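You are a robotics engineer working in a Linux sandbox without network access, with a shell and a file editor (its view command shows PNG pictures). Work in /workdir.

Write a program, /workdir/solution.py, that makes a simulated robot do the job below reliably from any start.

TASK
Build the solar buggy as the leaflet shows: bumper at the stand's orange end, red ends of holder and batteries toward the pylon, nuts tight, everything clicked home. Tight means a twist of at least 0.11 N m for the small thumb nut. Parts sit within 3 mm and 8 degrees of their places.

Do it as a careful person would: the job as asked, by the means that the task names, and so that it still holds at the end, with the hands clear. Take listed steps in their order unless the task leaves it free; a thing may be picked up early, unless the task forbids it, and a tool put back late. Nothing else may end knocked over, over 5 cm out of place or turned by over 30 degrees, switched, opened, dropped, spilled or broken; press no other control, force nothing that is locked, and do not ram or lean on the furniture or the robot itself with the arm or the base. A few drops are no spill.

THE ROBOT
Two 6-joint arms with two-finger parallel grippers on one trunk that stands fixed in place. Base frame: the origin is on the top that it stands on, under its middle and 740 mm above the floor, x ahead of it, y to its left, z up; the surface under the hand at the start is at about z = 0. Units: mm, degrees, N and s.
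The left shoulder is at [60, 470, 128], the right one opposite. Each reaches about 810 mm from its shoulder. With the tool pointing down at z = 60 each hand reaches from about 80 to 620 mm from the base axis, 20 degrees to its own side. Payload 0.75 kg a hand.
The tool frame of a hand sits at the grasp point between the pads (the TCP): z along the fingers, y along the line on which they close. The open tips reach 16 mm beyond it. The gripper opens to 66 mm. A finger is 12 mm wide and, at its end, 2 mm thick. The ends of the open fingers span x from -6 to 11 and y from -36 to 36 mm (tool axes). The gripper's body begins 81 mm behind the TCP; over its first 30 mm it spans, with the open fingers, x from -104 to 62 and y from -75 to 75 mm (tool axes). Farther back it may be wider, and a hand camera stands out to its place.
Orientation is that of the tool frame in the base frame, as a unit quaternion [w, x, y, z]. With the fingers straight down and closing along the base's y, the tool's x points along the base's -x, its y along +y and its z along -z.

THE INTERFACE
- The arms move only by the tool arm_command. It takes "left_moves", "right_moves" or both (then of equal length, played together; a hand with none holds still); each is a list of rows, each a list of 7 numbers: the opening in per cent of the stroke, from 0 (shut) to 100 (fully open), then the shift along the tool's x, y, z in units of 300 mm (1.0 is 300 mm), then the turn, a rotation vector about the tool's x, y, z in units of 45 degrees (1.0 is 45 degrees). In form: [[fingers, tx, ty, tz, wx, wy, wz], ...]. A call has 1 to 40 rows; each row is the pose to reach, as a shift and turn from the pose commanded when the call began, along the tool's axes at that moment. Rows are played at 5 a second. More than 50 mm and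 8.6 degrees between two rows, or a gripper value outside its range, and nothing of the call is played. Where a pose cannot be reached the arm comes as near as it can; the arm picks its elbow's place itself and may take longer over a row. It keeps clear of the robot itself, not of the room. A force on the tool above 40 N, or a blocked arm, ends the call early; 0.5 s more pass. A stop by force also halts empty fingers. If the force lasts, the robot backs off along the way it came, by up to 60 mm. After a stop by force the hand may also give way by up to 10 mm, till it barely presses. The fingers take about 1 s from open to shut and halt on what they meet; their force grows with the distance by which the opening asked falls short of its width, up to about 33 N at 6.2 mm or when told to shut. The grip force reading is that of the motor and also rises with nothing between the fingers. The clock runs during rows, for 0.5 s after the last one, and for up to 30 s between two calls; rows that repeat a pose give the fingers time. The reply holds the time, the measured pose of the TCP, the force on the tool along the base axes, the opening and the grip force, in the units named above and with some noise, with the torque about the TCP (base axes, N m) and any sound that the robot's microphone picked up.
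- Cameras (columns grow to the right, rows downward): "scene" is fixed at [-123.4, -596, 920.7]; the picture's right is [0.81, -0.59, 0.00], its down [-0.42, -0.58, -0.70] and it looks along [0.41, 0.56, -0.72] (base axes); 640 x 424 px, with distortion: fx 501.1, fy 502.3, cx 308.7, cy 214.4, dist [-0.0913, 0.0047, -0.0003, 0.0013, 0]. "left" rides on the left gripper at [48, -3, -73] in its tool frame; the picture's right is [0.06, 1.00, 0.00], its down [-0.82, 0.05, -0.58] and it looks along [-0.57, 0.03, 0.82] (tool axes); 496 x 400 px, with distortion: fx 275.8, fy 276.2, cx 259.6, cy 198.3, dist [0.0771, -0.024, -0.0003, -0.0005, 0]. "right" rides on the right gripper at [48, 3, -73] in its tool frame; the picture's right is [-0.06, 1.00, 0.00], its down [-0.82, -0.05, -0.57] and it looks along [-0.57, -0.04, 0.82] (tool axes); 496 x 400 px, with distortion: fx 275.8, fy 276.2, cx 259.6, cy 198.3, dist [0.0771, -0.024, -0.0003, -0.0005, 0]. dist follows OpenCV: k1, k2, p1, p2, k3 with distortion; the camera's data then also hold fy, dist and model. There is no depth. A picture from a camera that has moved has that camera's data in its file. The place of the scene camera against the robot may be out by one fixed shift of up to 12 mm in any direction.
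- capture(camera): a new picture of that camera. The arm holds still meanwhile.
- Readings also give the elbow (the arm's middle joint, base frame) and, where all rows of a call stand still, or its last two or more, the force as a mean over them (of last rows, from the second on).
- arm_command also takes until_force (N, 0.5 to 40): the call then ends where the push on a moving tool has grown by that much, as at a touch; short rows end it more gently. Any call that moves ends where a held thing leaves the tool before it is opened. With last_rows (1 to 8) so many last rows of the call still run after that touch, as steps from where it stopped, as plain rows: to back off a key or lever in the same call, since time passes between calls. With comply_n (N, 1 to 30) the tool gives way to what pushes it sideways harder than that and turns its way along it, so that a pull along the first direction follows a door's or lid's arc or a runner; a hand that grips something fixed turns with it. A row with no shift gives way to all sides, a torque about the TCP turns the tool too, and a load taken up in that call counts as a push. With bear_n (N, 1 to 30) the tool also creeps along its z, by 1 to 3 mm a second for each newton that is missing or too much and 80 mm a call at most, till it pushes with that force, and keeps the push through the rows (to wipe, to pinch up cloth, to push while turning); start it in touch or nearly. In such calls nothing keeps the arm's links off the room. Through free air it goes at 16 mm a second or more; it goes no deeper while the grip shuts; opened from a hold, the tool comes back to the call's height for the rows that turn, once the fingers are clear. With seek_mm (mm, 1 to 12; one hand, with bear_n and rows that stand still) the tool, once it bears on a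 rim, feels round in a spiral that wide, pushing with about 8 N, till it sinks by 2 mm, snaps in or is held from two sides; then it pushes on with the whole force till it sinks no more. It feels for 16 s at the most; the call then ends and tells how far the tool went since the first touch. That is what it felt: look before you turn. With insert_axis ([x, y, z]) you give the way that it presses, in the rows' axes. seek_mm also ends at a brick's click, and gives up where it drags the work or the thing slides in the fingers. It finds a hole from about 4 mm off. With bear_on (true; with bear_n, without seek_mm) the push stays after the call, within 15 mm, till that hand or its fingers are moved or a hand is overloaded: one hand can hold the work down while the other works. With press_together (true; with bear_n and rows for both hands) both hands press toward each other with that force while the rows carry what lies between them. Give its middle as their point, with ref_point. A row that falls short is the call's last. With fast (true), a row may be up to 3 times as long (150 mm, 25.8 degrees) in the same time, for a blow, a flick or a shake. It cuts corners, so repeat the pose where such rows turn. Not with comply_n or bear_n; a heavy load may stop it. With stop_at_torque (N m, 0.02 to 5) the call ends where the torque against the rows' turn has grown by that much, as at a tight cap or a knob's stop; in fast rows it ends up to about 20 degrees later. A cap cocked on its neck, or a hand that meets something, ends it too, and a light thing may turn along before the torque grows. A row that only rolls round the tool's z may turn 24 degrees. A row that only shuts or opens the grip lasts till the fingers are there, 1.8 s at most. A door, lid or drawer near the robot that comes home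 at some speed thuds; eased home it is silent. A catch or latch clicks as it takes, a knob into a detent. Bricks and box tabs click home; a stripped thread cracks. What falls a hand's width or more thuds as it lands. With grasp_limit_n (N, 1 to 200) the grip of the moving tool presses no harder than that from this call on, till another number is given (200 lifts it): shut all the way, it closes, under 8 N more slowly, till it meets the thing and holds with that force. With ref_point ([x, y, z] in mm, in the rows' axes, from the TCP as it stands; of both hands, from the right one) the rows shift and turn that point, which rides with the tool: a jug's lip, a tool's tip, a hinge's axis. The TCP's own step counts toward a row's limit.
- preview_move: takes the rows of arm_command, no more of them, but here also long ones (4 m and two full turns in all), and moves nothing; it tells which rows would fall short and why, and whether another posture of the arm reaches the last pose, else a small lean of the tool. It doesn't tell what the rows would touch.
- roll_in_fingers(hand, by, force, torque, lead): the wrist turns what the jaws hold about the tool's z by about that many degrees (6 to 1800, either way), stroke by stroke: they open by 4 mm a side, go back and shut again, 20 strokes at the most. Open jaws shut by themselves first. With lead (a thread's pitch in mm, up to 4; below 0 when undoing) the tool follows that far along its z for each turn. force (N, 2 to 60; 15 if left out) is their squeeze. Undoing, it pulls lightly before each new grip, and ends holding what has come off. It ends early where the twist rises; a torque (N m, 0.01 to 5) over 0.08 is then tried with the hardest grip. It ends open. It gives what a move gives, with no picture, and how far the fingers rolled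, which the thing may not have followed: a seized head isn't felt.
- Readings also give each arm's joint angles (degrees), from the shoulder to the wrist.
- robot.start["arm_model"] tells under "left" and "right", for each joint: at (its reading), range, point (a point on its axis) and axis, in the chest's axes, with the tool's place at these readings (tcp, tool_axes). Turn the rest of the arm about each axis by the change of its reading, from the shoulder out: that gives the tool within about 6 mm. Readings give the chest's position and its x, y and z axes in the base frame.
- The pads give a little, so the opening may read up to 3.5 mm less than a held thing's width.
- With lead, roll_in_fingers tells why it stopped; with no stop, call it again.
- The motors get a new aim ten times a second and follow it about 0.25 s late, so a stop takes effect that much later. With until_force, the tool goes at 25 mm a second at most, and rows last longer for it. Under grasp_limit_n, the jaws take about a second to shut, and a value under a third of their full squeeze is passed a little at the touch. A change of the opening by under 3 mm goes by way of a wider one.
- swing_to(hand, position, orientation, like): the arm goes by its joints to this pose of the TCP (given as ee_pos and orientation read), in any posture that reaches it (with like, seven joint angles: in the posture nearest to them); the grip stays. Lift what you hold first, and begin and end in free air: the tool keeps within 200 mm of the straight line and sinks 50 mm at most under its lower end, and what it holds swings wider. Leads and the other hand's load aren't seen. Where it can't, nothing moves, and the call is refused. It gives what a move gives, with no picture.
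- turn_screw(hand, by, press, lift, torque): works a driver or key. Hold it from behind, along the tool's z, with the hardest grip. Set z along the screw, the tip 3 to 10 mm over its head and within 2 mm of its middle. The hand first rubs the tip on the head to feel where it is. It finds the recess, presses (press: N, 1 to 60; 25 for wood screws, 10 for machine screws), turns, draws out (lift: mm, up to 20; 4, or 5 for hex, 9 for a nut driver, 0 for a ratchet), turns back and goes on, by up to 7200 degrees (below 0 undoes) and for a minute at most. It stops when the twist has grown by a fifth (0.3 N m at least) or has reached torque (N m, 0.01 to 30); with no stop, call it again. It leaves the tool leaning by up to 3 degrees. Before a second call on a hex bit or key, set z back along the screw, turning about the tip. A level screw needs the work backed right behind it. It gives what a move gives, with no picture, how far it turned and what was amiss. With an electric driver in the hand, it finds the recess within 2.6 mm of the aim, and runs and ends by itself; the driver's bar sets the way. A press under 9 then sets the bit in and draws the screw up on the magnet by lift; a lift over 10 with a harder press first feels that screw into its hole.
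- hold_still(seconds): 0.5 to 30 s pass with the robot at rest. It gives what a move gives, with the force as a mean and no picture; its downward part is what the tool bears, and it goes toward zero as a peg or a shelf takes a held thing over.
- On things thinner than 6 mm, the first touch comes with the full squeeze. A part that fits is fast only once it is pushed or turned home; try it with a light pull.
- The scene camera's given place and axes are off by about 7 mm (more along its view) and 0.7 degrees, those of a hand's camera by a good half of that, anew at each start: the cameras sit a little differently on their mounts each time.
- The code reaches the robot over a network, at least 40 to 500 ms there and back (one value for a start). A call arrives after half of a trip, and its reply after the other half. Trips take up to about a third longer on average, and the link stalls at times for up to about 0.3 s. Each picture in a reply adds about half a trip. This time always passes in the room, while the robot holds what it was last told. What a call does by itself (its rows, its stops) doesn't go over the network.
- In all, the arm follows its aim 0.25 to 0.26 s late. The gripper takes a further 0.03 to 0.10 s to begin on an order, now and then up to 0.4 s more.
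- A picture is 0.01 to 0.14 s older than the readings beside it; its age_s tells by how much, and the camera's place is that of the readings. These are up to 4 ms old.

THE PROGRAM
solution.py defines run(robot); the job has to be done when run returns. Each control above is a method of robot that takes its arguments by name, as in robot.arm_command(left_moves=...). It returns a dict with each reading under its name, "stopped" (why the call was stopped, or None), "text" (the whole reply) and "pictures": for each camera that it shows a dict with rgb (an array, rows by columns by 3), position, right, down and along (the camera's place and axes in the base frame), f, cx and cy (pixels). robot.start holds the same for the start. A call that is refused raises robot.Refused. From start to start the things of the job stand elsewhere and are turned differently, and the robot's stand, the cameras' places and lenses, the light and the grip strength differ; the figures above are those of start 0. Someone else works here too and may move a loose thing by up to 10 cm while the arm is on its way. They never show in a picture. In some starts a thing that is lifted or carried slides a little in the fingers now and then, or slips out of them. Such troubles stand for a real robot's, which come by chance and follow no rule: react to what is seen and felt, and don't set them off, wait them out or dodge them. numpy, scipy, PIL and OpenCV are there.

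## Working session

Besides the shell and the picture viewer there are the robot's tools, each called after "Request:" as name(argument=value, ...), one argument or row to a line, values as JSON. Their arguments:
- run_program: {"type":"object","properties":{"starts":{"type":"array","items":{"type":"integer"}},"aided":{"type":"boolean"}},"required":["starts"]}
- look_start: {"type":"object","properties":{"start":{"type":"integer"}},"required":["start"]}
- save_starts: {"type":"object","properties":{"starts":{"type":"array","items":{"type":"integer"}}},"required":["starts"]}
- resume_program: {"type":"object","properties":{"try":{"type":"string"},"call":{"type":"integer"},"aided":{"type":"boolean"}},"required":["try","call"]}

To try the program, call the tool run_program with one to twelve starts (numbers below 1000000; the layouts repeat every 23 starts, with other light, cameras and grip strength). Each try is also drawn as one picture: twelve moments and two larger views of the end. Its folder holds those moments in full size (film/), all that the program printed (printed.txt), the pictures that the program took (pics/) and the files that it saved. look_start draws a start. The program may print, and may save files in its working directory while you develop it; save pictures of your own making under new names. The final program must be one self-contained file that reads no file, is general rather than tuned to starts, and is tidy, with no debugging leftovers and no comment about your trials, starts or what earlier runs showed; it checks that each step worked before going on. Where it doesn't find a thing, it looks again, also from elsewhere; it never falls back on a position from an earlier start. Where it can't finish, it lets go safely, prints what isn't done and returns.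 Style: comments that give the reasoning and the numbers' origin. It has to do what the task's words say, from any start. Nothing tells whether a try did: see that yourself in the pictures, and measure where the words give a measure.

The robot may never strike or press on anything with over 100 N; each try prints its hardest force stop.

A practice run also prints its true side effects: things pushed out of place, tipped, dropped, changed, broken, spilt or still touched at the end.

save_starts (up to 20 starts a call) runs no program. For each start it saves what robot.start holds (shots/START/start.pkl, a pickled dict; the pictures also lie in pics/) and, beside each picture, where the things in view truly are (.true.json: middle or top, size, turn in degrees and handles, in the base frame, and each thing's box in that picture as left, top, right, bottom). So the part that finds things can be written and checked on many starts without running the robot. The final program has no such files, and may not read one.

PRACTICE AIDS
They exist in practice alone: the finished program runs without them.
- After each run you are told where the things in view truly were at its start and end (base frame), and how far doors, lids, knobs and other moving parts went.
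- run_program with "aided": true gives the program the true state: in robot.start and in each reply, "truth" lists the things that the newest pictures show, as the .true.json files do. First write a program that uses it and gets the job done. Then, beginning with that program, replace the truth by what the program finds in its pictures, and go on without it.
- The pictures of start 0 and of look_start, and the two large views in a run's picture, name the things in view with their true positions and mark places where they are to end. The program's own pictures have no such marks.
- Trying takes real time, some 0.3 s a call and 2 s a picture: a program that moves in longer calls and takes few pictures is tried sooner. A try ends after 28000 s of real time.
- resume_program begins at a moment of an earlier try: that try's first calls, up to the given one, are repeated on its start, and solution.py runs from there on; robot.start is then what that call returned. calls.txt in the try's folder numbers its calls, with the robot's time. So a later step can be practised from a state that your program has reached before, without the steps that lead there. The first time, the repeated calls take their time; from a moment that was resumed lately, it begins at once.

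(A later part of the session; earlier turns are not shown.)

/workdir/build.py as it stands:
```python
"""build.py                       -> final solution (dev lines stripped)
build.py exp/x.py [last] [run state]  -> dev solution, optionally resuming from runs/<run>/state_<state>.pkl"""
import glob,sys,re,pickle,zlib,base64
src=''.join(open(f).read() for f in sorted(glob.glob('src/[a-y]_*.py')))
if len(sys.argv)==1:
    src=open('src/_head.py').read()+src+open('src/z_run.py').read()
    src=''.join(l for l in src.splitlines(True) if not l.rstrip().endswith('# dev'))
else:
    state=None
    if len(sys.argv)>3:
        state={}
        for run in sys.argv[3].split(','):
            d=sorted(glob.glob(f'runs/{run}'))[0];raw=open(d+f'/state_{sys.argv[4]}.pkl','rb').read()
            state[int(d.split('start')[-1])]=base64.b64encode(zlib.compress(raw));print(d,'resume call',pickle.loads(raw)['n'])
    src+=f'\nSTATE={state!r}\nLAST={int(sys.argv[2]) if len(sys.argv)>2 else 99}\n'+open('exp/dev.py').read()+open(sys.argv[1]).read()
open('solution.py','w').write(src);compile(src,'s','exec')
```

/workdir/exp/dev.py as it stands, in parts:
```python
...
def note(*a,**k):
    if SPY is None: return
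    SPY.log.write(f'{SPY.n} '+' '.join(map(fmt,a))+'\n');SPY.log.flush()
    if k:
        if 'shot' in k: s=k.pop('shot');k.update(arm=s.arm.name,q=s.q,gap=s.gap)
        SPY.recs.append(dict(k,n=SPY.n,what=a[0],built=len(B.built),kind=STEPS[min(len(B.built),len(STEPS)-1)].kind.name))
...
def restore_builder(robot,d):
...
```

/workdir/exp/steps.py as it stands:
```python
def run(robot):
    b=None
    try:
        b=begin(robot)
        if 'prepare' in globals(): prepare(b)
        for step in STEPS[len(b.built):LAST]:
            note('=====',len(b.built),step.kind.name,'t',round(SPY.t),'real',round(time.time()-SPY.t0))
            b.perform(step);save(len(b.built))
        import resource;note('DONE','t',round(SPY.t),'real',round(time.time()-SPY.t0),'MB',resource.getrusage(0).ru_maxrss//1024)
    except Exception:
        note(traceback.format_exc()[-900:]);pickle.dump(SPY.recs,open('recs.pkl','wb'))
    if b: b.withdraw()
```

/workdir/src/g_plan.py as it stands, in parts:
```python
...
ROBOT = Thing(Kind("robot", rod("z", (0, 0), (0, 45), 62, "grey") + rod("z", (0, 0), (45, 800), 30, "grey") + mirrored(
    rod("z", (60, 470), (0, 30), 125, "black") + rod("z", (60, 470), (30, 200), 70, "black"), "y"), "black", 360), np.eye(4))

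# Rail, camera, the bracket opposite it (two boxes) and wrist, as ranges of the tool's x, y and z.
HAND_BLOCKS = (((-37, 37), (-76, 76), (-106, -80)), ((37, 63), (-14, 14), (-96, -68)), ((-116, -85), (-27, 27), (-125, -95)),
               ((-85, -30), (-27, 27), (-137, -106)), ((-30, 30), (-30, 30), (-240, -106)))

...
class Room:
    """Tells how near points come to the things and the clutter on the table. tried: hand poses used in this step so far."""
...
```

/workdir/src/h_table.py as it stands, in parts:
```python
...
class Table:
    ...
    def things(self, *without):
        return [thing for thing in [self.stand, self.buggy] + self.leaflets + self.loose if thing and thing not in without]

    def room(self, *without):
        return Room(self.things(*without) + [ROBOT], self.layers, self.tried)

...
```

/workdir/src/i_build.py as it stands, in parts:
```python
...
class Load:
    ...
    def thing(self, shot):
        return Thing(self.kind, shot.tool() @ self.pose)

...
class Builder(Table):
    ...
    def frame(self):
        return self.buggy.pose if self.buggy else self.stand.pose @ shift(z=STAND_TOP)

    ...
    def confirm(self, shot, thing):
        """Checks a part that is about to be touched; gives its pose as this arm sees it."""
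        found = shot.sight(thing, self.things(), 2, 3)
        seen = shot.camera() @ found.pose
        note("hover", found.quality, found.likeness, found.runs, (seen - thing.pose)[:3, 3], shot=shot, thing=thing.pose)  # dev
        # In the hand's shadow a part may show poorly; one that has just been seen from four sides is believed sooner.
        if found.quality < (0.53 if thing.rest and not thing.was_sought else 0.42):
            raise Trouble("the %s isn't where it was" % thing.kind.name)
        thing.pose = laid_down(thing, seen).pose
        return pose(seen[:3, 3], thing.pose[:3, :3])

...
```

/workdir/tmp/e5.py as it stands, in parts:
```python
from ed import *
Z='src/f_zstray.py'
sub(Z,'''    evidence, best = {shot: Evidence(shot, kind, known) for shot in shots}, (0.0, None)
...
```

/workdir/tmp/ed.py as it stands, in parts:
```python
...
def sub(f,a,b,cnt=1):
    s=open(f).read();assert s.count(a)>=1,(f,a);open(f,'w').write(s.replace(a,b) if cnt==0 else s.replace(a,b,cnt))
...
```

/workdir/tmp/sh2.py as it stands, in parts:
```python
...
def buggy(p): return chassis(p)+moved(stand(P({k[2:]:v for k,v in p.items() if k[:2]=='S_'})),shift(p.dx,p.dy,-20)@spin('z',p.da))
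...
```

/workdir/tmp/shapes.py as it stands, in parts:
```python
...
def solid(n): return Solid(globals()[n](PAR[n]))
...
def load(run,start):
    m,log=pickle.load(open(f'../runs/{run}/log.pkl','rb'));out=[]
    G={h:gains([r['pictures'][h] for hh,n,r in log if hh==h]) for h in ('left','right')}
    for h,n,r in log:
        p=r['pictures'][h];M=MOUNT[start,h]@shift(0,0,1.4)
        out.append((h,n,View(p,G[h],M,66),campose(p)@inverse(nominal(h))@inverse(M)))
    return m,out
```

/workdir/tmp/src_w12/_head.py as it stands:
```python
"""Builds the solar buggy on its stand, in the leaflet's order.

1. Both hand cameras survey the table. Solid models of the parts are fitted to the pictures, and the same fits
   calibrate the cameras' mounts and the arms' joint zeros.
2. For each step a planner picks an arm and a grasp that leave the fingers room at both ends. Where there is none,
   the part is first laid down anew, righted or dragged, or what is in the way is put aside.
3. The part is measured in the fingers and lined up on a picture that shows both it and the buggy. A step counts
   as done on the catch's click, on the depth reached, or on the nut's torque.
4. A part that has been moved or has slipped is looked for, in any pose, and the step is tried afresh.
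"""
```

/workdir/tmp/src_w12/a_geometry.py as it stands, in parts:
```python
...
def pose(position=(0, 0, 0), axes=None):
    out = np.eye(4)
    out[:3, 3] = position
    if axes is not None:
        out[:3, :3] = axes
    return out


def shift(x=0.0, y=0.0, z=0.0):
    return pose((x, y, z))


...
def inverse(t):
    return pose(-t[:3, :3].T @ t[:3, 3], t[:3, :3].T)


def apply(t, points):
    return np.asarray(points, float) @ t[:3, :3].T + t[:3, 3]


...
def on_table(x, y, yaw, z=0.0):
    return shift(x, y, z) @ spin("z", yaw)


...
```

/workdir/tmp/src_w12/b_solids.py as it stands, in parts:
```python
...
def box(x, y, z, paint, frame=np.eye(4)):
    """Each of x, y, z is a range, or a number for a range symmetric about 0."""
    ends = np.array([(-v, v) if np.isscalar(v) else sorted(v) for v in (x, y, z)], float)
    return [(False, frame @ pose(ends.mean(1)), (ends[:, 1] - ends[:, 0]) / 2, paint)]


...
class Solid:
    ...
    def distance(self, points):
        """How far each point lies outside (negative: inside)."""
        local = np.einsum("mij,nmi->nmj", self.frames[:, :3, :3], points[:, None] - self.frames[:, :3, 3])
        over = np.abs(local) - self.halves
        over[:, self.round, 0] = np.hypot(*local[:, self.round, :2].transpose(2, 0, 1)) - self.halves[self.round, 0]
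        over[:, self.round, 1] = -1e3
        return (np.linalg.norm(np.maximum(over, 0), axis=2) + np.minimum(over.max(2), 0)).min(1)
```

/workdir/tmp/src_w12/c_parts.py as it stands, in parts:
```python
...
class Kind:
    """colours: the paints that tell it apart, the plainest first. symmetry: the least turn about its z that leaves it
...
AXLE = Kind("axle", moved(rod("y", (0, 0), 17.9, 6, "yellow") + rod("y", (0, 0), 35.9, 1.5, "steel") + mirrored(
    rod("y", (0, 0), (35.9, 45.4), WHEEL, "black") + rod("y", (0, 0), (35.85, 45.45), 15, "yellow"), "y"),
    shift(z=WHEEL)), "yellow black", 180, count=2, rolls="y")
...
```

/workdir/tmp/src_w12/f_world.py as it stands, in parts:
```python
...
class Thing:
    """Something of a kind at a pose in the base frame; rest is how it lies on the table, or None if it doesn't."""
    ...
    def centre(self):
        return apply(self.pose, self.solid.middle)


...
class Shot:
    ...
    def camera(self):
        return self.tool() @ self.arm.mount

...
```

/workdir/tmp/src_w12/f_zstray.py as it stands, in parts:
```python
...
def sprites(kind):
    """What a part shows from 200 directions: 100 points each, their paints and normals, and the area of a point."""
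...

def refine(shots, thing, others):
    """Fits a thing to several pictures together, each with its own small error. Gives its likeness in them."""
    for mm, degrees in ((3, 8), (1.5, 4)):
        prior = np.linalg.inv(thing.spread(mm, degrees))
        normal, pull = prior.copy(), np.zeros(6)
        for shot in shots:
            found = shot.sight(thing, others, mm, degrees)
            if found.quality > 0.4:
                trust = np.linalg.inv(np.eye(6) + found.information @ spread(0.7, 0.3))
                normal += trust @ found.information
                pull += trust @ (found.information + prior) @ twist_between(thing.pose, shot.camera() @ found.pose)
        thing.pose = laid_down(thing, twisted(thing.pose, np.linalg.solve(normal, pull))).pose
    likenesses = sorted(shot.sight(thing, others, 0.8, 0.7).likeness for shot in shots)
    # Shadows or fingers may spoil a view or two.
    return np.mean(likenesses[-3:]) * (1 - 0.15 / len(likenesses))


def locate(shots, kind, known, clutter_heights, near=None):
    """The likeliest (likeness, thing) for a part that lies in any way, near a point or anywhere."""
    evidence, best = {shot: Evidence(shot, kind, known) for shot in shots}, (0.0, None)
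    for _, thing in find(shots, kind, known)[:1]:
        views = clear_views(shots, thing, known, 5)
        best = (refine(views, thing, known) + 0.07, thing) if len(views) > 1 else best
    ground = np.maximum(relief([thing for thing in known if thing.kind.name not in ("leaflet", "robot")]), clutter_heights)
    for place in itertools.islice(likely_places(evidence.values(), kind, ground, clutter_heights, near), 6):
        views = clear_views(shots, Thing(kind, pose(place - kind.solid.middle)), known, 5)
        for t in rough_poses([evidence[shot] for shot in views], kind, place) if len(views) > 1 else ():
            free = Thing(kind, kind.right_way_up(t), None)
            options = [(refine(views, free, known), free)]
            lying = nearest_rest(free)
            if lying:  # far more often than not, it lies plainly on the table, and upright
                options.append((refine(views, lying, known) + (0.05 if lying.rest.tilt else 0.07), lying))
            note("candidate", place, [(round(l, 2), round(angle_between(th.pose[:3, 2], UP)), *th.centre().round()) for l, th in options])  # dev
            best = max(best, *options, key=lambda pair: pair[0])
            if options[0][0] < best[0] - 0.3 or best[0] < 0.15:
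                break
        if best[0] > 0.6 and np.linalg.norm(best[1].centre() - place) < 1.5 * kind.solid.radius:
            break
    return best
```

```bash
cd /workdir/tmp; export OMP_NUM_THREADS=1 OPENBLAS_NUM_THREADS=1; cp -r ../src src_w13; cat ed.py; python3 - <<'E'
from ed import *
sub(G,'''

# Rail, camera, the bracket''','''# The wall stands 210 mm behind the leaflets' front edges (measured in the pictures).
WALL = Kind("wall", box((208, 400), 900, (0, 900), "grey"), "grey", 360)

# Rail, camera, the bracket''')
sub(H,'''        return Room(self.things(*without) + [ROBOT], self.layers, self.tried)''','''        wall = [Thing(WALL, shift(x=np.mean([thing.pose[0, 3] for thing in self.leaflets])))] if self.leaflets else []
        return Room(self.things(*without) + [ROBOT] + wall, self.layers, self.tried)''')
sub('src/f_zstray.py','''def refine(shots, thing, others):''','''def runs_into(thing, others):
    """Whether a part in this pose would pass through the stand or the buggy."""
    points = apply(thing.pose, sprites(thing.kind)[1][::10].reshape(-1, 3))
    return any((other.solid.distance(apply(inverse(other.pose), points)) < -0.5).mean() > 0.03
               for other in others if other.kind.name in ("stand", "buggy"))


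def refine(shots, thing, others):''')
sub('src/f_zstray.py','''            if lying:  # far''','''            if lying and not runs_into(lying, known):  # far''')
sub(I,'''        seen = shot.camera() @ found.pose
        note("seated", found.quality, found.runs, apply(seen, part.solid.middle) - part.centre())  # dev
        if found.quality < 0.42 or np.linalg.norm(apply(seen, part.solid.middle) - part.centre()) > 3.5:
''','''        seen, out = shot.camera() @ found.pose, (frame @ step.seat)[:3, 2]
        off = apply(seen, part.solid.middle) - part.centre()
        note("seated", found.quality, found.runs, off)  # dev
        # It can't lie deeper than its seat, so that much is the picture's error.
        if found.quality < 0.42 or np.linalg.norm(off - min(off @ out, 0) * out) > 3.5:
''')
E
cd /workdir; grep -n "^ROBOT" -B1 -A6 src/g_plan.py; cd tmp; cat > y3.py <<'E'
from core import *
d=pickle.load(open('../runs/038_start100/state_2.pkl','rb'));b=restore_builder(None,d)
known=b.things()
for z,yaw in ((22,0),(22,10)):
  for y in (-16,-10,10,20,30):
    th=Thing(AXLE,on_table(292,y,90+yaw))
    pts=apply(th.pose, sprites(AXLE)[1][::10].reshape(-1, 3))
    print(y,yaw,th.centre().round(),runs_into(th,known),[(o.kind.name,round((o.solid.distance(apply(inverse(o.pose), pts)) < -0.5).mean(),3)) for o in known[:2]])
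print(b.frame())
E
python3 y3.py
```

```text
import os;os.chdir('/workdir')
def sub(f,a,b,cnt=1):
    s=open(f).read();assert s.count(a)>=1,(f,a);open(f,'w').write(s.replace(a,b) if cnt==0 else s.replace(a,b,cnt))
def between(f,a,b,new):
    s=open(f).read();i=s.index(a);j=s.index(b,i) if b else len(s);open(f,'w').write(s[:i]+new+s[j:])
A,B,C,D,E,F,G,H,I=['src/'+n+'.py' for n in 'a_geometry b_solids c_parts d_vision e_arm f_world g_plan h_table i_build'.split()]
101-HOVER = 55.0  # from this far back the camera sees a part whole and the fingers are clear of it
102:ROBOT = Thing(Kind("robot", rod("z", (0, 0), (0, 45), 62, "grey") + rod("z", (0, 0), (45, 800), 30, "grey") + mirrored(
103-    rod("z", (60, 470), (0, 30), 125, "black") + rod("z", (60, 470), (30, 200), 70, "black"), "y"), "black", 360), np.eye(4))
104-# The wall stands 210 mm behind the leaflets' front edges (measured in the pictures).
105-WALL = Kind("wall", box((208, 400), 900, (0, 900), "grey"), "grey", 360)
106-
107-# Rail, camera, the bracket opposite it (two boxes) and wrist, as ranges of the tool's x, y and z.
108-HAND_BLOCKS = (((-37, 37), (-76, 76), (-106, -80)), ((37, 63), (-14, 14), (-96, -68)), ((-116, -85), (-27, 27), (-125, -95)),
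-16 0 [292. -16.  22.] True [('stand', np.float64(0.052)), ('buggy', np.float64(0.04))]
-10 0 [292. -10.  22.] True [('stand', np.float64(0.051)), ('buggy', np.float64(0.04))]
10 0 [292.  10.  22.] False [('stand', np.float64(0.013)), ('buggy', np.float64(0.0))]
20 0 [292.  20.  22.] False [('stand', np.float64(0.0)), ('buggy', np.float64(0.0))]
30 0 [292.  30.  22.] False [('stand', np.float64(0.0)), ('buggy', np.float64(0.0))]
-16 10 [292. -16.  22.] True [('stand', np.float64(0.056)), ('buggy', np.float64(0.04))]
-10 10 [292. -10.  22.] True [('stand', np.float64(0.056)), ('buggy', np.float64(0.04))]
10 10 [292.  10.  22.] False [('stand', np.float64(0.02)), ('buggy', np.float64(0.003))]
20 10 [292.  20.  22.] False [('stand', np.float64(0.001)), ('buggy', np.float64(0.0))]
30 10 [292.  30.  22.] False [('stand', np.float64(0.001)), ('buggy', np.float64(0.0))]
[[  -0.01    1.      0.    292.44]
 [  -1.     -0.01    0.   -112.89]
 [   0.      0.      1.     20.  ]
 [   0.      0.      0.      1.  ]]
```

```bash
cd /workdir/tmp; export OMP_NUM_THREADS=1 OPENBLAS_NUM_THREADS=1; python3 - <<'E'
from ed import *
sub('src/f_zstray.py','''best = (refine(views, thing, known) + 0.07, thing) if len(views) > 1 else best''','''best = (refine(views, thing, known) + 0.07, thing) if len(views) > 1 and not runs_into(thing, known) else best''')
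E
timeout 575 python3 x6.py 2>&1 | sort -n | cut -c1-210
```

```text
0 53  cha:r3 axl:[spa]r11>r2 axl:l4 kee:l11>r1 kee:l14>l1 bum:l26>r15 swi:r2 hol:l2 bat:l8 bat:l12 spa:r1 spa:r3 pan:r1 nut:r1 nut:r11>l1 pyl:r3 mot:r6 cli:l3 pro:r11>l1
1 43  cha:l6 axl:r2 axl:l3 kee:r1 kee:l18>l1 bum:l26>r15 swi:r9 hol:l2 bat:r9 bat:l11 spa:r1 spa:r3 pan:r3 nut:r1 nut:r11>l1 pyl:r3 mot:r6 cli:r5 pro:r12>l1
2 57  cha:l3 axl:[pyl]r12>l10 axl:l4 kee:r2 kee:l3 bum:l26>r15 swi:r2 hol:l2 bat:l8 bat:l8 spa:r1 spa:r1 pan:r1 nut:r1 nut:r2 pyl:l1 mot:r5 cli:r5 pro:r13>l2
3 49  cha:r3 axl:r2 axl:l4 kee:r8 kee:l1 bum:l26>r15 swi:r2 hol:l9 bat:l9 bat:l18>r8 spa:r1 spa:r2 pan:r1 nut:r1 nut:r1 pyl:r1 mot:r5 cli:r8 pro:r12>l1
4 70  cha:r6 axl:[pyl]r11>r2 axl:l3 kee:l11>r1 kee:l1 bum:l25>r15 swi:r2 hol:l22~l17>r2 bat:l9 bat:l21>r8 spa:r1 spa:r1 pan:r1 nut:r1 nut:r1 pyl:r2 mot:r5 cli:r5 pro:r11>l1
5 50  cha:l4 axl:r2 axl:l3 kee:l3 kee:l1 bum:l26>r15 swi:r2 hol:l2 bat:l8 bat:l8 spa:r1 spa:r7 pan:r3 nut:r1 nut:r11>l1 pyl:r7 mot:r16 cli:r16 pro:r12>l1
6 65  cha:r3 axl:r2 axl:r4 kee:r8 kee:l1 bum:r15 swi:r3 hol:l12>r2 bat:r8 bat:l18>r8 spa:r1 spa:r1 pan:r1 nut:r1 nut:r2 pyl:r1 mot:r4 cli:r3 pro:r13>l2
7 55  cha:l3 axl:r3 axl:l4 kee:l4 kee:l8~l1 bum:l26>r15 swi:r2 hol:l2 bat:l8 bat:l8 spa:r1 spa:r7 pan:r3 nut:r1 nut:r11>l1 pyl:r14 mot:r16 cli:r15 pro:r12>l2
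8 97  cha:r3 axl:r2 axl:l4 kee:r1 kee:l1 bum:r23 swi:r4 hol:l12>r2 bat:l18>r8 bat:l19>r8 spa:r1 spa:r1 pan:r1 nut:r1 nut:r1 pyl:r1 mot:r4 cli:r3 pro:r13>l2
9 60  cha:r6 axl:r3 axl:[bat]l19>l4 kee:r1 kee:l14>l1 bum:l26>r15 swi:r2 hol:l2 bat:l8 bat:l10 spa:r1 spa:l1 pan:r1 nut:r1 nut:r11>l1 pyl:r3 mot:r6 cli:r5 pro:r12>l1
10 47  cha:l3 axl:r2 axl:l3 kee:l1 kee:l1 bum:l26>r15 swi:r2 hol:l2 bat:l8 bat:l10 spa:r1 spa:r3 pan:r2 nut:r1 nut:r12>l2 pyl:r7 mot:r9 cli:r8 pro:r15>l2
11 54  cha:r7 axl:[pyl]r11>r2 axl:l4 kee:r2 kee:l1 bum:l26>r14 swi:r2 hol:l2 bat:l8 bat:l10 spa:r1 spa:l1 pan:r1 nut:r1 nut:r11>l1 pyl:l1 mot:r6 cli:r9 pro:r12>l1
12 39  cha:r6 axl:r2 axl:l3 kee:l11>r1 kee:l1 bum:l26>r15 swi:r2 hol:l2 bat:l9 bat:l10 spa:r1 spa:r3 pan:r1 nut:r1 nut:r11>l1 pyl:r3 mot:r6 cli:r6 pro:r12>l2
13 59  cha:r3 axl:r3 axl:l3 kee:r1 kee:l1 bum:l26>r15 swi:r2 hol:l2 bat:l8 bat:l22>r8 spa:r1 spa:l1 pan:r1 nut:r1 nut:r2 pyl:r1 mot:r4 cli:r3 pro:r15>l2
14 60  cha:l3 axl:r2 axl:l3 kee:l1 kee:l1 bum:l26>r15 swi:r3 hol:l15>l2 bat:l9 bat:l9 spa:l1 spa:r3 pan:r2 nut:r1 nut:l3 pyl:r7 mot:l9 cli:l7 pro:r14>l2
15 65  cha:r4 axl:r2 axl:l4 kee:r1 kee:l1 bum:l26>r15 swi:r2 hol:l5 bat:l9 bat:r26>r8 spa:r1 spa:r1 pan:r2 nut:r1 nut:r2 pyl:r1 mot:r5 cli:r4 pro:r12>l2
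16 75  cha:r3 axl:r8 axl:l4 kee:r8 kee:l1 bum:l26>r15 swi:r13>r2 hol:l2 bat:r8 bat:l19>r9 spa:r1 spa:r1 pan:r1 nut:r1 nut:r1 pyl:r1 mot:r5 cli:r4 pro:r13>l1
17 52  cha:r4 axl:[pyl]r11>r2 axl:l4 kee:l12>r1 kee:l19>l1 bum:l26>r15 swi:r2 hol:l5 bat:l9 bat:l19>r8 spa:r1 spa:r1 pan:r1 nut:r1 nut:r1 pyl:r1 mot:r5 cli:r16>l4 pro:r12>l2
18 47  cha:r3 axl:r2 axl:l4 kee:l11>r1 kee:l1 bum:l26>r15 swi:r4 hol:l5 bat:l9 bat:l25>r8 spa:r1 spa:r1 pan:r1 nut:r1 nut:r1 pyl:r1 mot:r5 cli:r4 pro:r11>l1
```

```bash
cd /workdir; export OMP_NUM_THREADS=1 OPENBLAS_NUM_THREADS=1; python3 build.py; cp solution.py tmp/final_try.py; python3 -m pyflakes solution.py 2>&1 | head; wc solution.py; grep -n -i -E "note\(|SPY|# dev|trial|start [0-9]|earlier run|practice|debug" solution.py | head; awk 'length>140' solution.py | wc -l; awk 'length>150' solution.py | cut -c1-100; python3 build.py exp/steps.py 99; cd tmp; timeout 300 python3 dry.py 14 2>&1 | tail -3
```

```text
python3.13: No module named pyflakes
  2746  18964 149219 solution.py
5
582 DONE t 1118 real 57 MB 249
582 travel 1 -0.10
 448 1123
```

Request:
run_program(
  starts=[92,93,94,95,96,97,99,103,107,110,129],
)

```text
start 92: the program ran to its end; ended at 2169 s after 927 calls; force stops 0; side effects: none; picture: runs/039_start92/film.png
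truly, at the start (base frame, mm): buggy chassis middle [131.0, -4.0, 28.0], turned -106.0 degrees; wheel axle middle [457.0, -68.0, 22.0], turned 79.0 degrees; wheel axle middle [236.0, 334.0, 22.0], turned 5.0 degrees; panel spacer middle [381.0, -124.0, 18.0], turned -143.0 degrees; panel spacer middle [363.0, -348.0, 18.0], turned 139.0 degrees; roof panel middle [475.0, -174.0, 14.0], turned -101.0 degrees; buggy motor middle [311.0, -315.0, 8.0], turned -155.0 degrees; axle keeper middle [239.0, 150.0, 5.0], turned -107.0 degrees; axle keeper middle [463.0, 409.0, 5.0], turned -172.0 degrees; bumper middle [392.0, 253.0, 7.0], turned -142.0 degrees; twin cell holder middle [485.0, 143.0, 9.0], turned 113.0 degrees; solar battery middle [470.0, 45.0, 7.0], turned -18.0 degrees; solar battery middle [351.0, 157.0, 7.0], turned -68.0 degrees; switch block middle [530.0, -280.0, 9.0], turned -120.0 degrees; small thumb nut middle [261.0, -95.0, 7.0], turned -117.0 degrees; small thumb nut middle [371.0, -201.0, 7.0], turned -34.0 degrees
truly, at the end (base frame, mm): buggy chassis middle [335.0, -10.0, 48.0], turned -90.0 degrees; wheel axle middle [334.0, -96.0, 31.0], turned 90.0 degrees; wheel axle middle [335.0, 86.0, 31.0], turned -90.0 degrees; panel spacer middle [334.0, 34.0, 42.0], turned 51.0 degrees; roof panel middle [334.0, -8.0, 62.0], turned 90.0 degrees; axle keeper middle [335.0, -96.0, 43.0], turned -90.0 degrees; axle keeper middle [334.0, 86.0, 43.0], turned 90.0 degrees; bumper middle [335.0, -118.0, 31.0], turned -89.0 degrees; twin cell holder middle [335.0, -8.0, 33.0], turned -90.0 degrees; solar battery middle [319.0, -8.0, 34.0], turned -90.0 degrees; switch block middle [335.0, -71.0, 33.0], turned 90.0 degrees; small thumb nut middle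 [335.0, -50.0, 70.0], turned 52.0 degrees; small thumb nut middle [335.0, 34.0, 70.0], turned 100.0 degrees; motor pylon middle [334.0, 58.0, 58.0], turned -90.0 degrees; saddle clip middle [334.0, 58.0, 94.0], turned 90.0 degrees; pusher propeller middle [334.0, 81.0, 92.0], turned -180.0 degrees
the pylon isn't where it was; trying again

start 93: the program ran to its end; ended at 1953 s after 875 calls; force stops 0; side effects: none; picture: runs/039_start93/film.png
truly, at the start (base frame, mm): buggy chassis middle [449.0, 7.0, 28.0], turned -103.0 degrees; wheel axle middle [157.0, -133.0, 22.0], turned -82.0 degrees; wheel axle middle [304.0, 239.0, 22.0], turned 166.0 degrees; panel spacer middle [228.0, -270.0, 18.0], turned -127.0 degrees; roof panel middle [485.0, -182.0, 14.0], turned -87.0 degrees; buggy motor middle [273.0, -277.0, 8.0], turned 169.0 degrees; axle keeper middle [209.0, -41.0, 5.0], turned -32.0 degrees; axle keeper middle [598.0, 244.0, 5.0], turned -84.0 degrees; bumper middle [378.0, 266.0, 7.0], turned -139.0 degrees; twin cell holder middle [478.0, 184.0, 9.0], turned -88.0 degrees; solar battery middle [662.0, 305.0, 7.0], turned 37.0 degrees; solar battery middle [257.0, 59.0, 7.0], turned 113.0 degrees; switch block middle [591.0, -260.0, 9.0], turned 88.0 degrees; small thumb nut middle [287.0, -185.0, 7.0], turned 142.0 degrees; small thumb nut middle [259.0, -129.0, 7.0], turned -133.0 degrees; motor pylon middle [421.0, -151.0, 34.0], turned 76.0 degrees
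truly, at the end (base frame, mm): buggy chassis middle [335.0, -10.0, 48.0], turned -90.0 degrees; wheel axle middle [336.0, -97.0, 31.0], turned 90.0 degrees; wheel axle middle [335.0, 86.0, 31.0], turned 90.0 degrees; panel spacer middle [335.0, 33.0, 42.0], turned 113.0 degrees; roof panel middle [335.0, -8.0, 62.0], turned 90.0 degrees; buggy motor middle [334.0, 62.0, 92.0], turned -179.0 degrees; axle keeper middle [335.0, -96.0, 43.0], turned 90.0 degrees; axle keeper middle [335.0, 86.0, 43.0], turned -90.0 degrees; bumper middle [335.0, -118.0, 31.0], turned 90.0 degrees; twin cell holder middle [335.0, -8.0, 33.0], turned -90.0 degrees; solar battery middle [320.0, -8.0, 34.0], turned -90.0 degrees; small thumb nut middle [335.0, 34.0, 70.0], turned -59.0 degrees; small thumb nut middle [335.0, -50.0, 70.0], turned -21.0 degrees; motor pylon middle [335.0, 58.0, 58.0], turned 90.0 degrees; saddle clip middle [335.0, 58.0, 94.0], turned -89.0 degrees; pusher propeller middle [334.0, 81.0, 92.0], turned -179.0 degrees

start 94: the program ran to its end; ended at 2344 s after 1005 calls; force stops 0; side effects: none; picture: runs/039_start94/film.png
truly, at the start (base frame, mm): buggy chassis middle [397.0, 23.0, 28.0], turned -89.0 degrees; wheel axle middle [250.0, 204.0, 22.0], turned -55.0 degrees; wheel axle middle [84.0, 263.0, 22.0], turned 97.0 degrees; panel spacer middle [215.0, -131.0, 18.0], turned -77.0 degrees; panel spacer middle [390.0, -268.0, 18.0], turned 128.0 degrees; roof panel middle [442.0, -172.0, 14.0], turned -88.0 degrees; buggy motor middle [375.0, -184.0, 8.0], turned 177.0 degrees; axle keeper middle [86.0, 45.0, 5.0], turned -107.0 degrees; axle keeper middle [564.0, 254.0, 5.0], turned -41.0 degrees; bumper middle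 [367.0, 262.0, 7.0], turned -176.0 degrees; twin cell holder middle [440.0, 190.0, 9.0], turned -90.0 degrees; solar battery middle [491.0, 244.0, 7.0], turned 93.0 degrees; solar battery middle [210.0, 37.0, 7.0], turned 8.0 degrees; switch block middle [120.0, -90.0, 9.0], turned -74.0 degrees; small thumb nut middle [226.0, -181.0, 7.0], turned -36.0 degrees; small thumb nut middle [222.0, -254.0, 7.0], turned -157.0 degrees
truly, at the end (base frame, mm): buggy chassis middle [285.0, -10.0, 48.0], turned -90.0 degrees; wheel axle middle [285.0, -97.0, 31.0], turned 90.0 degrees; wheel axle middle [285.0, 86.0, 31.0], turned -90.0 degrees; panel spacer middle [285.0, 33.0, 42.0], turned 148.0 degrees; roof panel middle [285.0, -9.0, 62.0], turned 90.0 degrees; buggy motor middle [285.0, 61.0, 92.0], turned 180.0 degrees; axle keeper middle [285.0, -96.0, 43.0], turned 90.0 degrees; axle keeper middle [285.0, 86.0, 43.0], turned 90.0 degrees; bumper middle [285.0, -118.0, 31.0], turned 90.0 degrees; twin cell holder middle [285.0, -8.0, 33.0], turned -90.0 degrees; solar battery middle [270.0, -8.0, 34.0], turned -90.0 degrees; small thumb nut middle [285.0, -50.0, 70.0], turned 84.0 degrees; small thumb nut middle [285.0, 34.0, 70.0], turned 6.0 degrees; motor pylon middle [285.0, 58.0, 58.0], turned -90.0 degrees; saddle clip middle [285.0, 58.0, 94.0], turned -90.0 degrees; pusher propeller middle [285.0, 81.0, 92.0], turned 0.0 degrees
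there is no clear way for the left arm; trying again
there is no clear way for the left arm; trying again

start 95: the program ran to its end; ended at 1917 s after 892 calls; force stops 0; side effects: none; picture: runs/039_start95/film.png
truly, at the start (base frame, mm): buggy chassis middle [206.0, -108.0, 28.0], turned -90.0 degrees; wheel axle middle [427.0, -36.0, 22.0], turned -94.0 degrees; wheel axle middle [187.0, 209.0, 22.0], turned -65.0 degrees; panel spacer middle [192.0, -283.0, 18.0], turned 176.0 degrees; panel spacer middle [368.0, -469.0, 18.0], turned 171.0 degrees; roof panel middle [486.0, -224.0, 14.0], turned -86.0 degrees; buggy motor middle [358.0, -355.0, 8.0], turned 172.0 degrees; axle keeper middle [226.0, 112.0, 5.0], turned -92.0 degrees; axle keeper middle [546.0, 317.0, 5.0], turned -119.0 degrees; bumper middle [319.0, 217.0, 7.0], turned -127.0 degrees; twin cell holder middle [614.0, 224.0, 9.0], turned -168.0 degrees; solar battery middle [406.0, 145.0, 7.0], turned 32.0 degrees; solar battery middle [474.0, 81.0, 7.0], turned 77.0 degrees; switch block middle [264.0, -258.0, 9.0], turned -92.0 degrees; small thumb nut middle [360.0, -227.0, 7.0], turned -74.0 degrees; small thumb nut middle [312.0, -271.0, 7.0], turned -54.0 degrees
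truly, at the end (base frame, mm): buggy chassis middle [335.0, -60.0, 48.0], turned -90.0 degrees; wheel axle middle [334.0, -147.0, 31.0], turned -90.0 degrees; wheel axle middle [335.0, 36.0, 31.0], turned 90.0 degrees; panel spacer middle [335.0, -16.0, 42.0], turned 47.0 degrees; roof panel middle [335.0, -58.0, 62.0], turned 90.0 degrees; buggy motor middle [334.0, 12.0, 92.0], turned -180.0 degrees; axle keeper middle [335.0, -146.0, 43.0], turned -90.0 degrees; axle keeper middle [335.0, 36.0, 43.0], turned 90.0 degrees; bumper middle [335.0, -168.0, 31.0], turned -90.0 degrees; twin cell holder middle [335.0, -58.0, 33.0], turned -90.0 degrees; solar battery middle [320.0, -58.0, 34.0], turned -89.0 degrees; small thumb nut middle [335.0, -100.0, 70.0], turned 56.0 degrees; small thumb nut middle [335.0, -16.0, 70.0], turned 45.0 degrees; motor pylon middle [335.0, 8.0, 58.0], turned 90.0 degrees; saddle clip middle [335.0, 8.0, 94.0], turned -89.0 degrees; pusher propeller middle [334.0, 31.0, 92.0], turned -1.0 degrees
the battery isn't where it was; trying again

start 96: the program ran to its end; ended at 2305 s after 1014 calls; force stops 0; side effects: none; picture: runs/039_start96/film.png
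truly, at the start (base frame, mm): buggy chassis middle [470.0, -26.0, 28.0], turned -83.0 degrees; wheel axle middle [289.0, 147.0, 22.0], turned -93.0 degrees; wheel axle middle [193.0, 51.0, 22.0], turned 23.0 degrees; panel spacer middle [273.0, -239.0, 18.0], turned 61.0 degrees; panel spacer middle [214.0, -74.0, 18.0], turned 158.0 degrees; roof panel middle [466.0, -216.0, 14.0], turned -88.0 degrees; buggy motor middle [303.0, -348.0, 8.0], turned -145.0 degrees; axle keeper middle [561.0, 324.0, 5.0], turned -164.0 degrees; axle keeper middle [157.0, 161.0, 5.0], turned -101.0 degrees; bumper middle [333.0, 216.0, 7.0], turned -65.0 degrees; twin cell holder middle [665.0, 190.0, 9.0], turned -8.0 degrees; solar battery middle [384.0, 58.0, 7.0], turned 134.0 degrees; solar battery middle [497.0, 364.0, 7.0], turned -90.0 degrees; switch block middle [223.0, -131.0, 9.0], turned 13.0 degrees; small thumb nut middle [375.0, -201.0, 7.0], turned 142.0 degrees; small thumb nut middle [355.0, -340.0, 7.0], turned -100.0 degrees
truly, at the end (base frame, mm): buggy chassis middle [335.0, -60.0, 48.0], turned -90.0 degrees; wheel axle middle [334.0, 36.0, 31.0], turned 90.0 degrees; wheel axle middle [334.0, -147.0, 31.0], turned 90.0 degrees; panel spacer middle [334.0, -16.0, 42.0], turned -78.0 degrees; roof panel middle [335.0, -58.0, 62.0], turned -90.0 degrees; buggy motor middle [334.0, 11.0, 92.0], turned -180.0 degrees; axle keeper middle [335.0, 36.0, 43.0], turned -90.0 degrees; axle keeper middle [335.0, -146.0, 43.0], turned 90.0 degrees; bumper middle [335.0, -168.0, 31.0], turned -90.0 degrees; twin cell holder middle [335.0, -58.0, 33.0], turned -90.0 degrees; solar battery middle [320.0, -59.0, 34.0], turned -90.0 degrees; small thumb nut middle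 [335.0, -100.0, 70.0], turned 126.0 degrees; small thumb nut middle [335.0, -16.0, 70.0], turned 93.0 degrees; motor pylon middle [335.0, 8.0, 58.0], turned 90.0 degrees; saddle clip middle [335.0, 8.0, 94.0], turned -89.0 degrees; pusher propeller middle [334.0, 31.0, 92.0], turned -180.0 degrees
there is no clear way for the left arm; trying again
stopped in row 27 (right hand): the held thing left the tool; the commanded pose is now the measured one; trying again
stopped in row 29 (left hand): the held thing left the tool; the commanded pose is now the measured one; trying again

start 97: the program ran to its end; ended at 2548 s after 1012 calls; force stops 0; side effects: none; picture: runs/039_start97/film.png
truly, at the start (base frame, mm): buggy chassis middle [471.0, 47.0, 28.0], turned -85.0 degrees; wheel axle middle [235.0, 3.0, 22.0], turned 150.0 degrees; wheel axle middle [142.0, 148.0, 22.0], turned -158.0 degrees; panel spacer middle [267.0, -322.0, 18.0], turned 59.0 degrees; roof panel middle [485.0, -138.0, 14.0], turned -90.0 degrees; buggy motor middle [389.0, -258.0, 8.0], turned 177.0 degrees; axle keeper middle [503.0, 423.0, 5.0], turned 35.0 degrees; axle keeper middle [291.0, 335.0, 5.0], turned -40.0 degrees; bumper middle [385.0, 276.0, 7.0], turned -105.0 degrees; twin cell holder middle [492.0, 230.0, 9.0], turned -103.0 degrees; solar battery middle [369.0, 212.0, 7.0], turned -152.0 degrees; solar battery middle [273.0, 246.0, 7.0], turned 74.0 degrees; switch block middle [349.0, -147.0, 9.0], turned 99.0 degrees; small thumb nut middle [378.0, -194.0, 7.0], turned -135.0 degrees; small thumb nut middle [280.0, -243.0, 7.0], turned -86.0 degrees; motor pylon middle [282.0, -171.0, 34.0], turned 61.0 degrees
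truly, at the end (base frame, mm): buggy chassis middle [335.0, 40.0, 48.0], turned -90.0 degrees; wheel axle middle [335.0, -46.0, 31.0], turned -90.0 degrees; wheel axle middle [336.0, 136.0, 31.0], turned -90.0 degrees; panel spacer middle [335.0, 83.0, 42.0], turned -71.0 degrees; panel spacer middle [335.0, 0.0, 42.0], turned 54.0 degrees; roof panel middle [335.0, 42.0, 62.0], turned -90.0 degrees; buggy motor middle [335.0, 112.0, 92.0], turned -180.0 degrees; axle keeper middle [335.0, -46.0, 43.0], turned 90.0 degrees; axle keeper middle [335.0, 136.0, 43.0], turned -90.0 degrees; bumper middle [335.0, -68.0, 31.0], turned -90.0 degrees; twin cell holder middle [335.0, 42.0, 33.0], turned -90.0 degrees; solar battery middle [320.0, 42.0, 34.0], turned -90.0 degrees; switch block middle [335.0, -21.0, 33.0], turned 90.0 degrees; small thumb nut middle [335.0, 0.0, 70.0], turned 46.0 degrees; small thumb nut middle [335.0, 84.0, 70.0], turned 132.0 degrees; motor pylon middle [335.0, 108.0, 58.0], turned -90.0 degrees
the axle isn't where it was; trying again
a pose is beyond the right arm's reach; trying again

start 99: the program ran to its end; ended at 1471 s after 691 calls; force stops 0; side effects: none; picture: runs/039_start99/film.png
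truly, at the start (base frame, mm): buggy chassis middle [444.0, 67.0, 28.0], turned -96.0 degrees; wheel axle middle [213.0, 73.0, 22.0], turned 140.0 degrees; wheel axle middle [266.0, 361.0, 22.0], turned -5.0 degrees; panel spacer middle [524.0, -203.0, 18.0], turned -175.0 degrees; panel spacer middle [363.0, -273.0, 18.0], turned 64.0 degrees; roof panel middle [465.0, -168.0, 14.0], turned -92.0 degrees; buggy motor middle [287.0, -90.0, 8.0], turned -149.0 degrees; axle keeper middle [132.0, 306.0, 5.0], turned -145.0 degrees; axle keeper middle [646.0, 338.0, 5.0], turned -110.0 degrees; bumper middle [479.0, 280.0, 7.0], turned -60.0 degrees; twin cell holder middle [376.0, 265.0, 9.0], turned -74.0 degrees; solar battery middle [394.0, 370.0, 7.0], turned 86.0 degrees; solar battery middle [509.0, 170.0, 7.0], turned -88.0 degrees; switch block middle [216.0, -39.0, 9.0], turned 7.0 degrees; small thumb nut middle [297.0, -147.0, 7.0], turned 137.0 degrees; small thumb nut middle [397.0, -232.0, 7.0], turned -32.0 degrees
truly, at the end (base frame, mm): buggy chassis middle [151.0, -33.0, 28.0], turned -87.0 degrees; wheel axle middle [157.0, -114.0, 22.0], turned -102.0 degrees; wheel axle middle [244.0, 86.0, 22.0], turned 83.0 degrees; panel spacer middle [149.0, 11.0, 22.0], turned -149.0 degrees; roof panel middle [151.0, -32.0, 42.0], turned -87.0 degrees; buggy motor middle [277.0, -121.0, 8.0], turned 88.0 degrees; axle keeper middle [150.0, -131.0, 26.0], turned 79.0 degrees; axle keeper middle [143.0, 39.0, 19.0], turned -86.0 degrees; twin cell holder middle [151.0, -31.0, 13.0], turned -86.0 degrees; small thumb nut middle [433.0, 257.0, 7.0], turned 153.0 degrees; small thumb nut middle [154.0, -73.0, 55.0], turned -145.0 degrees; motor pylon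 middle [367.0, -137.0, 34.0], turned 38.0 degrees; saddle clip middle [437.0, -300.0, 10.0], turned -160.0 degrees; pusher propeller middle [138.0, -203.0, 7.0], turned -78.0 degrees; blue scoop middle [344.0, 426.0, 26.0], turned -90.0 degrees; ball bearing middle [270.0, 460.0, 4.0], turned -90.0 degrees
the buggy can't be made out; trying again
the nut has left the fingers; trying again
stopped in row 6 (right hand): the held thing left the tool; the commanded pose is now the measured one; trying again
a catch has let go; pressing the parts home again
the buggy can't be made out; trying again
the buggy can't be made out; trying again
the buggy can't be made out; trying again
the buggy can't be made out; trying again
the buggy can't be made out; trying again

start 103: the program ran to its end; ended at 1963 s after 911 calls; force stops 0; side effects: none; picture: runs/039_start103/film.png
truly, at the start (base frame, mm): buggy chassis middle [480.0, -6.0, 28.0], turned -86.0 degrees; wheel axle middle [192.0, 288.0, 22.0], turned 68.0 degrees; panel spacer middle [260.0, -186.0, 18.0], turned 14.0 degrees; panel spacer middle [259.0, 59.0, 18.0], turned -157.0 degrees; roof panel middle [472.0, -196.0, 14.0], turned -83.0 degrees; buggy motor middle [390.0, -308.0, 8.0], turned -174.0 degrees; axle keeper middle [104.0, -11.0, 5.0], turned 134.0 degrees; axle keeper middle [230.0, 166.0, 5.0], turned -88.0 degrees; bumper middle [307.0, 207.0, 7.0], turned -122.0 degrees; twin cell holder middle [456.0, 210.0, 9.0], turned -80.0 degrees; solar battery middle [528.0, 372.0, 7.0], turned 93.0 degrees; solar battery middle [298.0, 314.0, 7.0], turned 13.0 degrees; switch block middle [451.0, -288.0, 9.0], turned 3.0 degrees; small thumb nut middle [101.0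, -91.0, 7.0], turned -165.0 degrees; small thumb nut middle [315.0, -229.0, 7.0], turned -124.0 degrees; motor pylon middle [389.0, -120.0, 34.0], turned -136.0 degrees
truly, at the end (base frame, mm): buggy chassis middle [335.0, -10.0, 48.0], turned -90.0 degrees; wheel axle middle [335.0, -97.0, 31.0], turned 90.0 degrees; wheel axle middle [334.0, 86.0, 31.0], turned -89.0 degrees; panel spacer middle [334.0, -51.0, 42.0], turned -117.0 degrees; roof panel middle [334.0, -9.0, 62.0], turned -90.0 degrees; buggy motor middle [334.0, 62.0, 92.0], turned -180.0 degrees; axle keeper middle [335.0, -96.0, 43.0], turned -90.0 degrees; axle keeper middle [334.0, 86.0, 43.0], turned 90.0 degrees; bumper middle [335.0, -118.0, 31.0], turned 91.0 degrees; twin cell holder middle [335.0, -8.0, 33.0], turned -90.0 degrees; solar battery middle [320.0, -8.0, 34.0], turned -90.0 degrees; switch block middle [335.0, -71.0, 33.0], turned 90.0 degrees; small thumb nut middle [335.0, -50.0, 70.0], turned -47.0 degrees; small thumb nut middle [335.0, 34.0, 70.0], turned 113.0 degrees; motor pylon middle [334.0, 58.0, 58.0], turned 90.0 degrees; saddle clip middle [334.0, 58.0, 94.0], turned 90.0 degrees
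the hand can't get at the chassis; trying again

start 107: the program ran to its end; ended at 2085 s after 926 calls; force stops 0; side effects: none; picture: runs/039_start107/film.png
truly, at the start (base frame, mm): buggy chassis middle [472.0, -50.0, 28.0], turned -90.0 degrees; wheel axle middle [182.0, 51.0, 22.0], turned 7.0 degrees; wheel axle middle [192.0, 320.0, 22.0], turned 107.0 degrees; panel spacer middle [266.0, -77.0, 18.0], turned 8.0 degrees; panel spacer middle [187.0, -127.0, 18.0], turned 12.0 degrees; roof panel middle [467.0, -251.0, 14.0], turned -83.0 degrees; buggy motor middle [397.0, -327.0, 8.0], turned -176.0 degrees; axle keeper middle [333.0, 190.0, 5.0], turned -159.0 degrees; axle keeper middle [215.0, -45.0, 5.0], turned 145.0 degrees; bumper middle [382.0, 251.0, 7.0], turned -80.0 degrees; twin cell holder middle [433.0, 144.0, 9.0], turned -60.0 degrees; solar battery middle [394.0, 4.0, 7.0], turned 54.0 degrees; solar battery middle [485.0, 320.0, 7.0], turned -16.0 degrees; switch block middle [237.0, -130.0, 9.0], turned 134.0 degrees; small thumb nut middle [263.0, -236.0, 7.0], turned 59.0 degrees; small thumb nut middle [250.0, -432.0, 7.0], turned 87.0 degrees
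truly, at the end (base frame, mm): buggy chassis middle [335.0, -60.0, 48.0], turned -90.0 degrees; wheel axle middle [336.0, -146.0, 31.0], turned 90.0 degrees; wheel axle middle [335.0, 36.0, 31.0], turned -89.0 degrees; panel spacer middle [335.0, -16.0, 42.0], turned 112.0 degrees; panel spacer middle [335.0, -100.0, 42.0], turned -130.0 degrees; roof panel middle [335.0, -58.0, 62.0], turned -90.0 degrees; buggy motor middle [334.0, 12.0, 92.0], turned 180.0 degrees; axle keeper middle [335.0, 36.0, 43.0], turned 90.0 degrees; axle keeper middle [335.0, -146.0, 43.0], turned 90.0 degrees; bumper middle [335.0, -168.0, 31.0], turned -89.0 degrees; twin cell holder middle [335.0, -58.0, 33.0], turned -89.0 degrees; solar battery middle [320.0, -59.0, 34.0], turned -89.0 degrees; small thumb nut middle [335.0, -100.0, 70.0], turned 173.0 degrees; small thumb nut middle [335.0, -16.0, 70.0], turned -99.0 degrees; motor pylon middle [335.0, 8.0, 58.0], turned 90.0 degrees; saddle clip middle [335.0, 8.0, 94.0], turned -90.0 degrees
the axle isn't where it was; trying again
stopped in row 14 (right hand): the held thing left the tool; the commanded pose is now the measured one; trying again

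start 110: the program ran to its end; ended at 2404 s after 1094 calls; force stops 0; side effects: none; picture: runs/039_start110/film.png
truly, at the start (base frame, mm): buggy chassis middle [453.0, -56.0, 28.0], turned -98.0 degrees; wheel axle middle [211.0, 199.0, 22.0], turned -85.0 degrees; wheel axle middle [222.0, 49.0, 22.0], turned 158.0 degrees; panel spacer middle [162.0, -235.0, 18.0], turned -65.0 degrees; panel spacer middle [558.0, -315.0, 18.0], turned -79.0 degrees; roof panel middle [476.0, -276.0, 14.0], turned -90.0 degrees; buggy motor middle [404.0, -317.0, 8.0], turned -162.0 degrees; axle keeper middle [321.0, 113.0, 5.0], turned -77.0 degrees; axle keeper middle [402.0, 128.0, 5.0], turned -141.0 degrees; twin cell holder middle [505.0, 155.0, 9.0], turned -87.0 degrees; solar battery middle [618.0, 205.0, 7.0], turned -136.0 degrees; solar battery middle [416.0, 260.0, 7.0], turned -92.0 degrees; switch block middle [270.0, -323.0, 9.0], turned -5.0 degrees; small thumb nut middle [358.0, -265.0, 7.0], turned 88.0 degrees; small thumb nut middle [299.0, -400.0, 7.0], turned -38.0 degrees; motor pylon middle [297.0, -269.0, 34.0], turned 126.0 degrees
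truly, at the end (base frame, mm): buggy chassis middle [335.0, -60.0, 48.0], turned -90.0 degrees; wheel axle middle [335.0, 35.0, 31.0], turned 90.0 degrees; wheel axle middle [336.0, -147.0, 31.0], turned 90.0 degrees; panel spacer middle [335.0, -16.0, 42.0], turned 159.0 degrees; roof panel middle [335.0, -58.0, 62.0], turned 90.0 degrees; buggy motor middle [335.0, 11.0, 92.0], turned -180.0 degrees; axle keeper middle [335.0, 36.0, 43.0], turned -90.0 degrees; axle keeper middle [335.0, -146.0, 43.0], turned 90.0 degrees; bumper middle [335.0, -168.0, 31.0], turned -90.0 degrees; twin cell holder middle [335.0, -58.0, 33.0], turned -90.0 degrees; solar battery middle [320.0, -58.0, 34.0], turned -89.0 degrees; small thumb nut middle [335.0, -100.0, 70.0], turned -149.0 degrees; small thumb nut middle [335.0, -16.0, 70.0], turned 152.0 degrees; motor pylon middle [335.0, 8.0, 58.0], turned -90.0 degrees; saddle clip middle [335.0, 8.0, 94.0], turned -90.0 degrees; pusher propeller middle [335.0, 31.0, 92.0], turned -180.0 degrees
stopped in row 5 (left hand): the held thing left the tool; the commanded pose is now the measured one; trying again

start 129: the program ran to its end; ended at 2237 s after 927 calls; force stops 0; side effects: none; picture: runs/039_start129/film.png
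truly, at the start (base frame, mm): buggy chassis middle [405.0, 40.0, 28.0], turned -90.0 degrees; wheel axle middle [138.0, -17.0, 22.0], turned 35.0 degrees; wheel axle middle [386.0, 227.0, 22.0], turned 151.0 degrees; panel spacer middle [192.0, 188.0, 18.0], turned -161.0 degrees; panel spacer middle [236.0, -205.0, 18.0], turned 136.0 degrees; roof panel middle [450.0, -155.0, 14.0], turned -86.0 degrees; buggy motor middle [239.0, -141.0, 8.0], turned -178.0 degrees; axle keeper middle [162.0, 129.0, 5.0], turned -177.0 degrees; axle keeper middle [279.0, 231.0, 5.0], turned 87.0 degrees; bumper middle [358.0, 337.0, 7.0], turned -150.0 degrees; twin cell holder middle [540.0, 317.0, 9.0], turned 121.0 degrees; solar battery middle [427.0, 376.0, 11.0], turned -175.0 degrees; solar battery middle [166.0, 306.0, 7.0], turned 71.0 degrees; switch block middle [82.0, -246.0, 9.0], turned 46.0 degrees; small thumb nut middle [217.0, -44.0, 7.0], turned -100.0 degrees; small thumb nut middle [224.0, -85.0, 7.0], turned -113.0 degrees
truly, at the end (base frame, mm): buggy chassis middle [285.0, 40.0, 48.0], turned -90.0 degrees; wheel axle middle [285.0, -46.0, 31.0], turned 90.0 degrees; wheel axle middle [285.0, 136.0, 31.0], turned -90.0 degrees; panel spacer middle [284.0, 83.0, 42.0], turned 151.0 degrees; roof panel middle [284.0, 42.0, 62.0], turned -90.0 degrees; buggy motor middle [284.0, 111.0, 92.0], turned -180.0 degrees; axle keeper middle [285.0, -46.0, 43.0], turned 90.0 degrees; axle keeper middle [285.0, 136.0, 43.0], turned 90.0 degrees; bumper middle [285.0, -68.0, 31.0], turned 90.0 degrees; twin cell holder middle [285.0, 42.0, 33.0], turned -90.0 degrees; solar battery middle [270.0, 42.0, 34.0], turned -90.0 degrees; small thumb nut middle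 [285.0, 84.0, 70.0], turned 80.0 degrees; small thumb nut middle [285.0, 0.0, 70.0], turned 109.0 degrees; motor pylon middle [285.0, 108.0, 58.0], turned -90.0 degrees; saddle clip middle [285.0, 108.0, 94.0], turned 90.0 degrees; pusher propeller middle [284.0, 131.0, 92.0], turned 0.0 degrees
the axle has left the fingers; trying again
stopped in row 1 (left hand): the held thing left the tool; the commanded pose is now the measured one; trying again
the holder isn't where it was; trying again
stopped in row 8 (right hand): the held thing left the tool; the commanded pose is now the measured one; trying again
```

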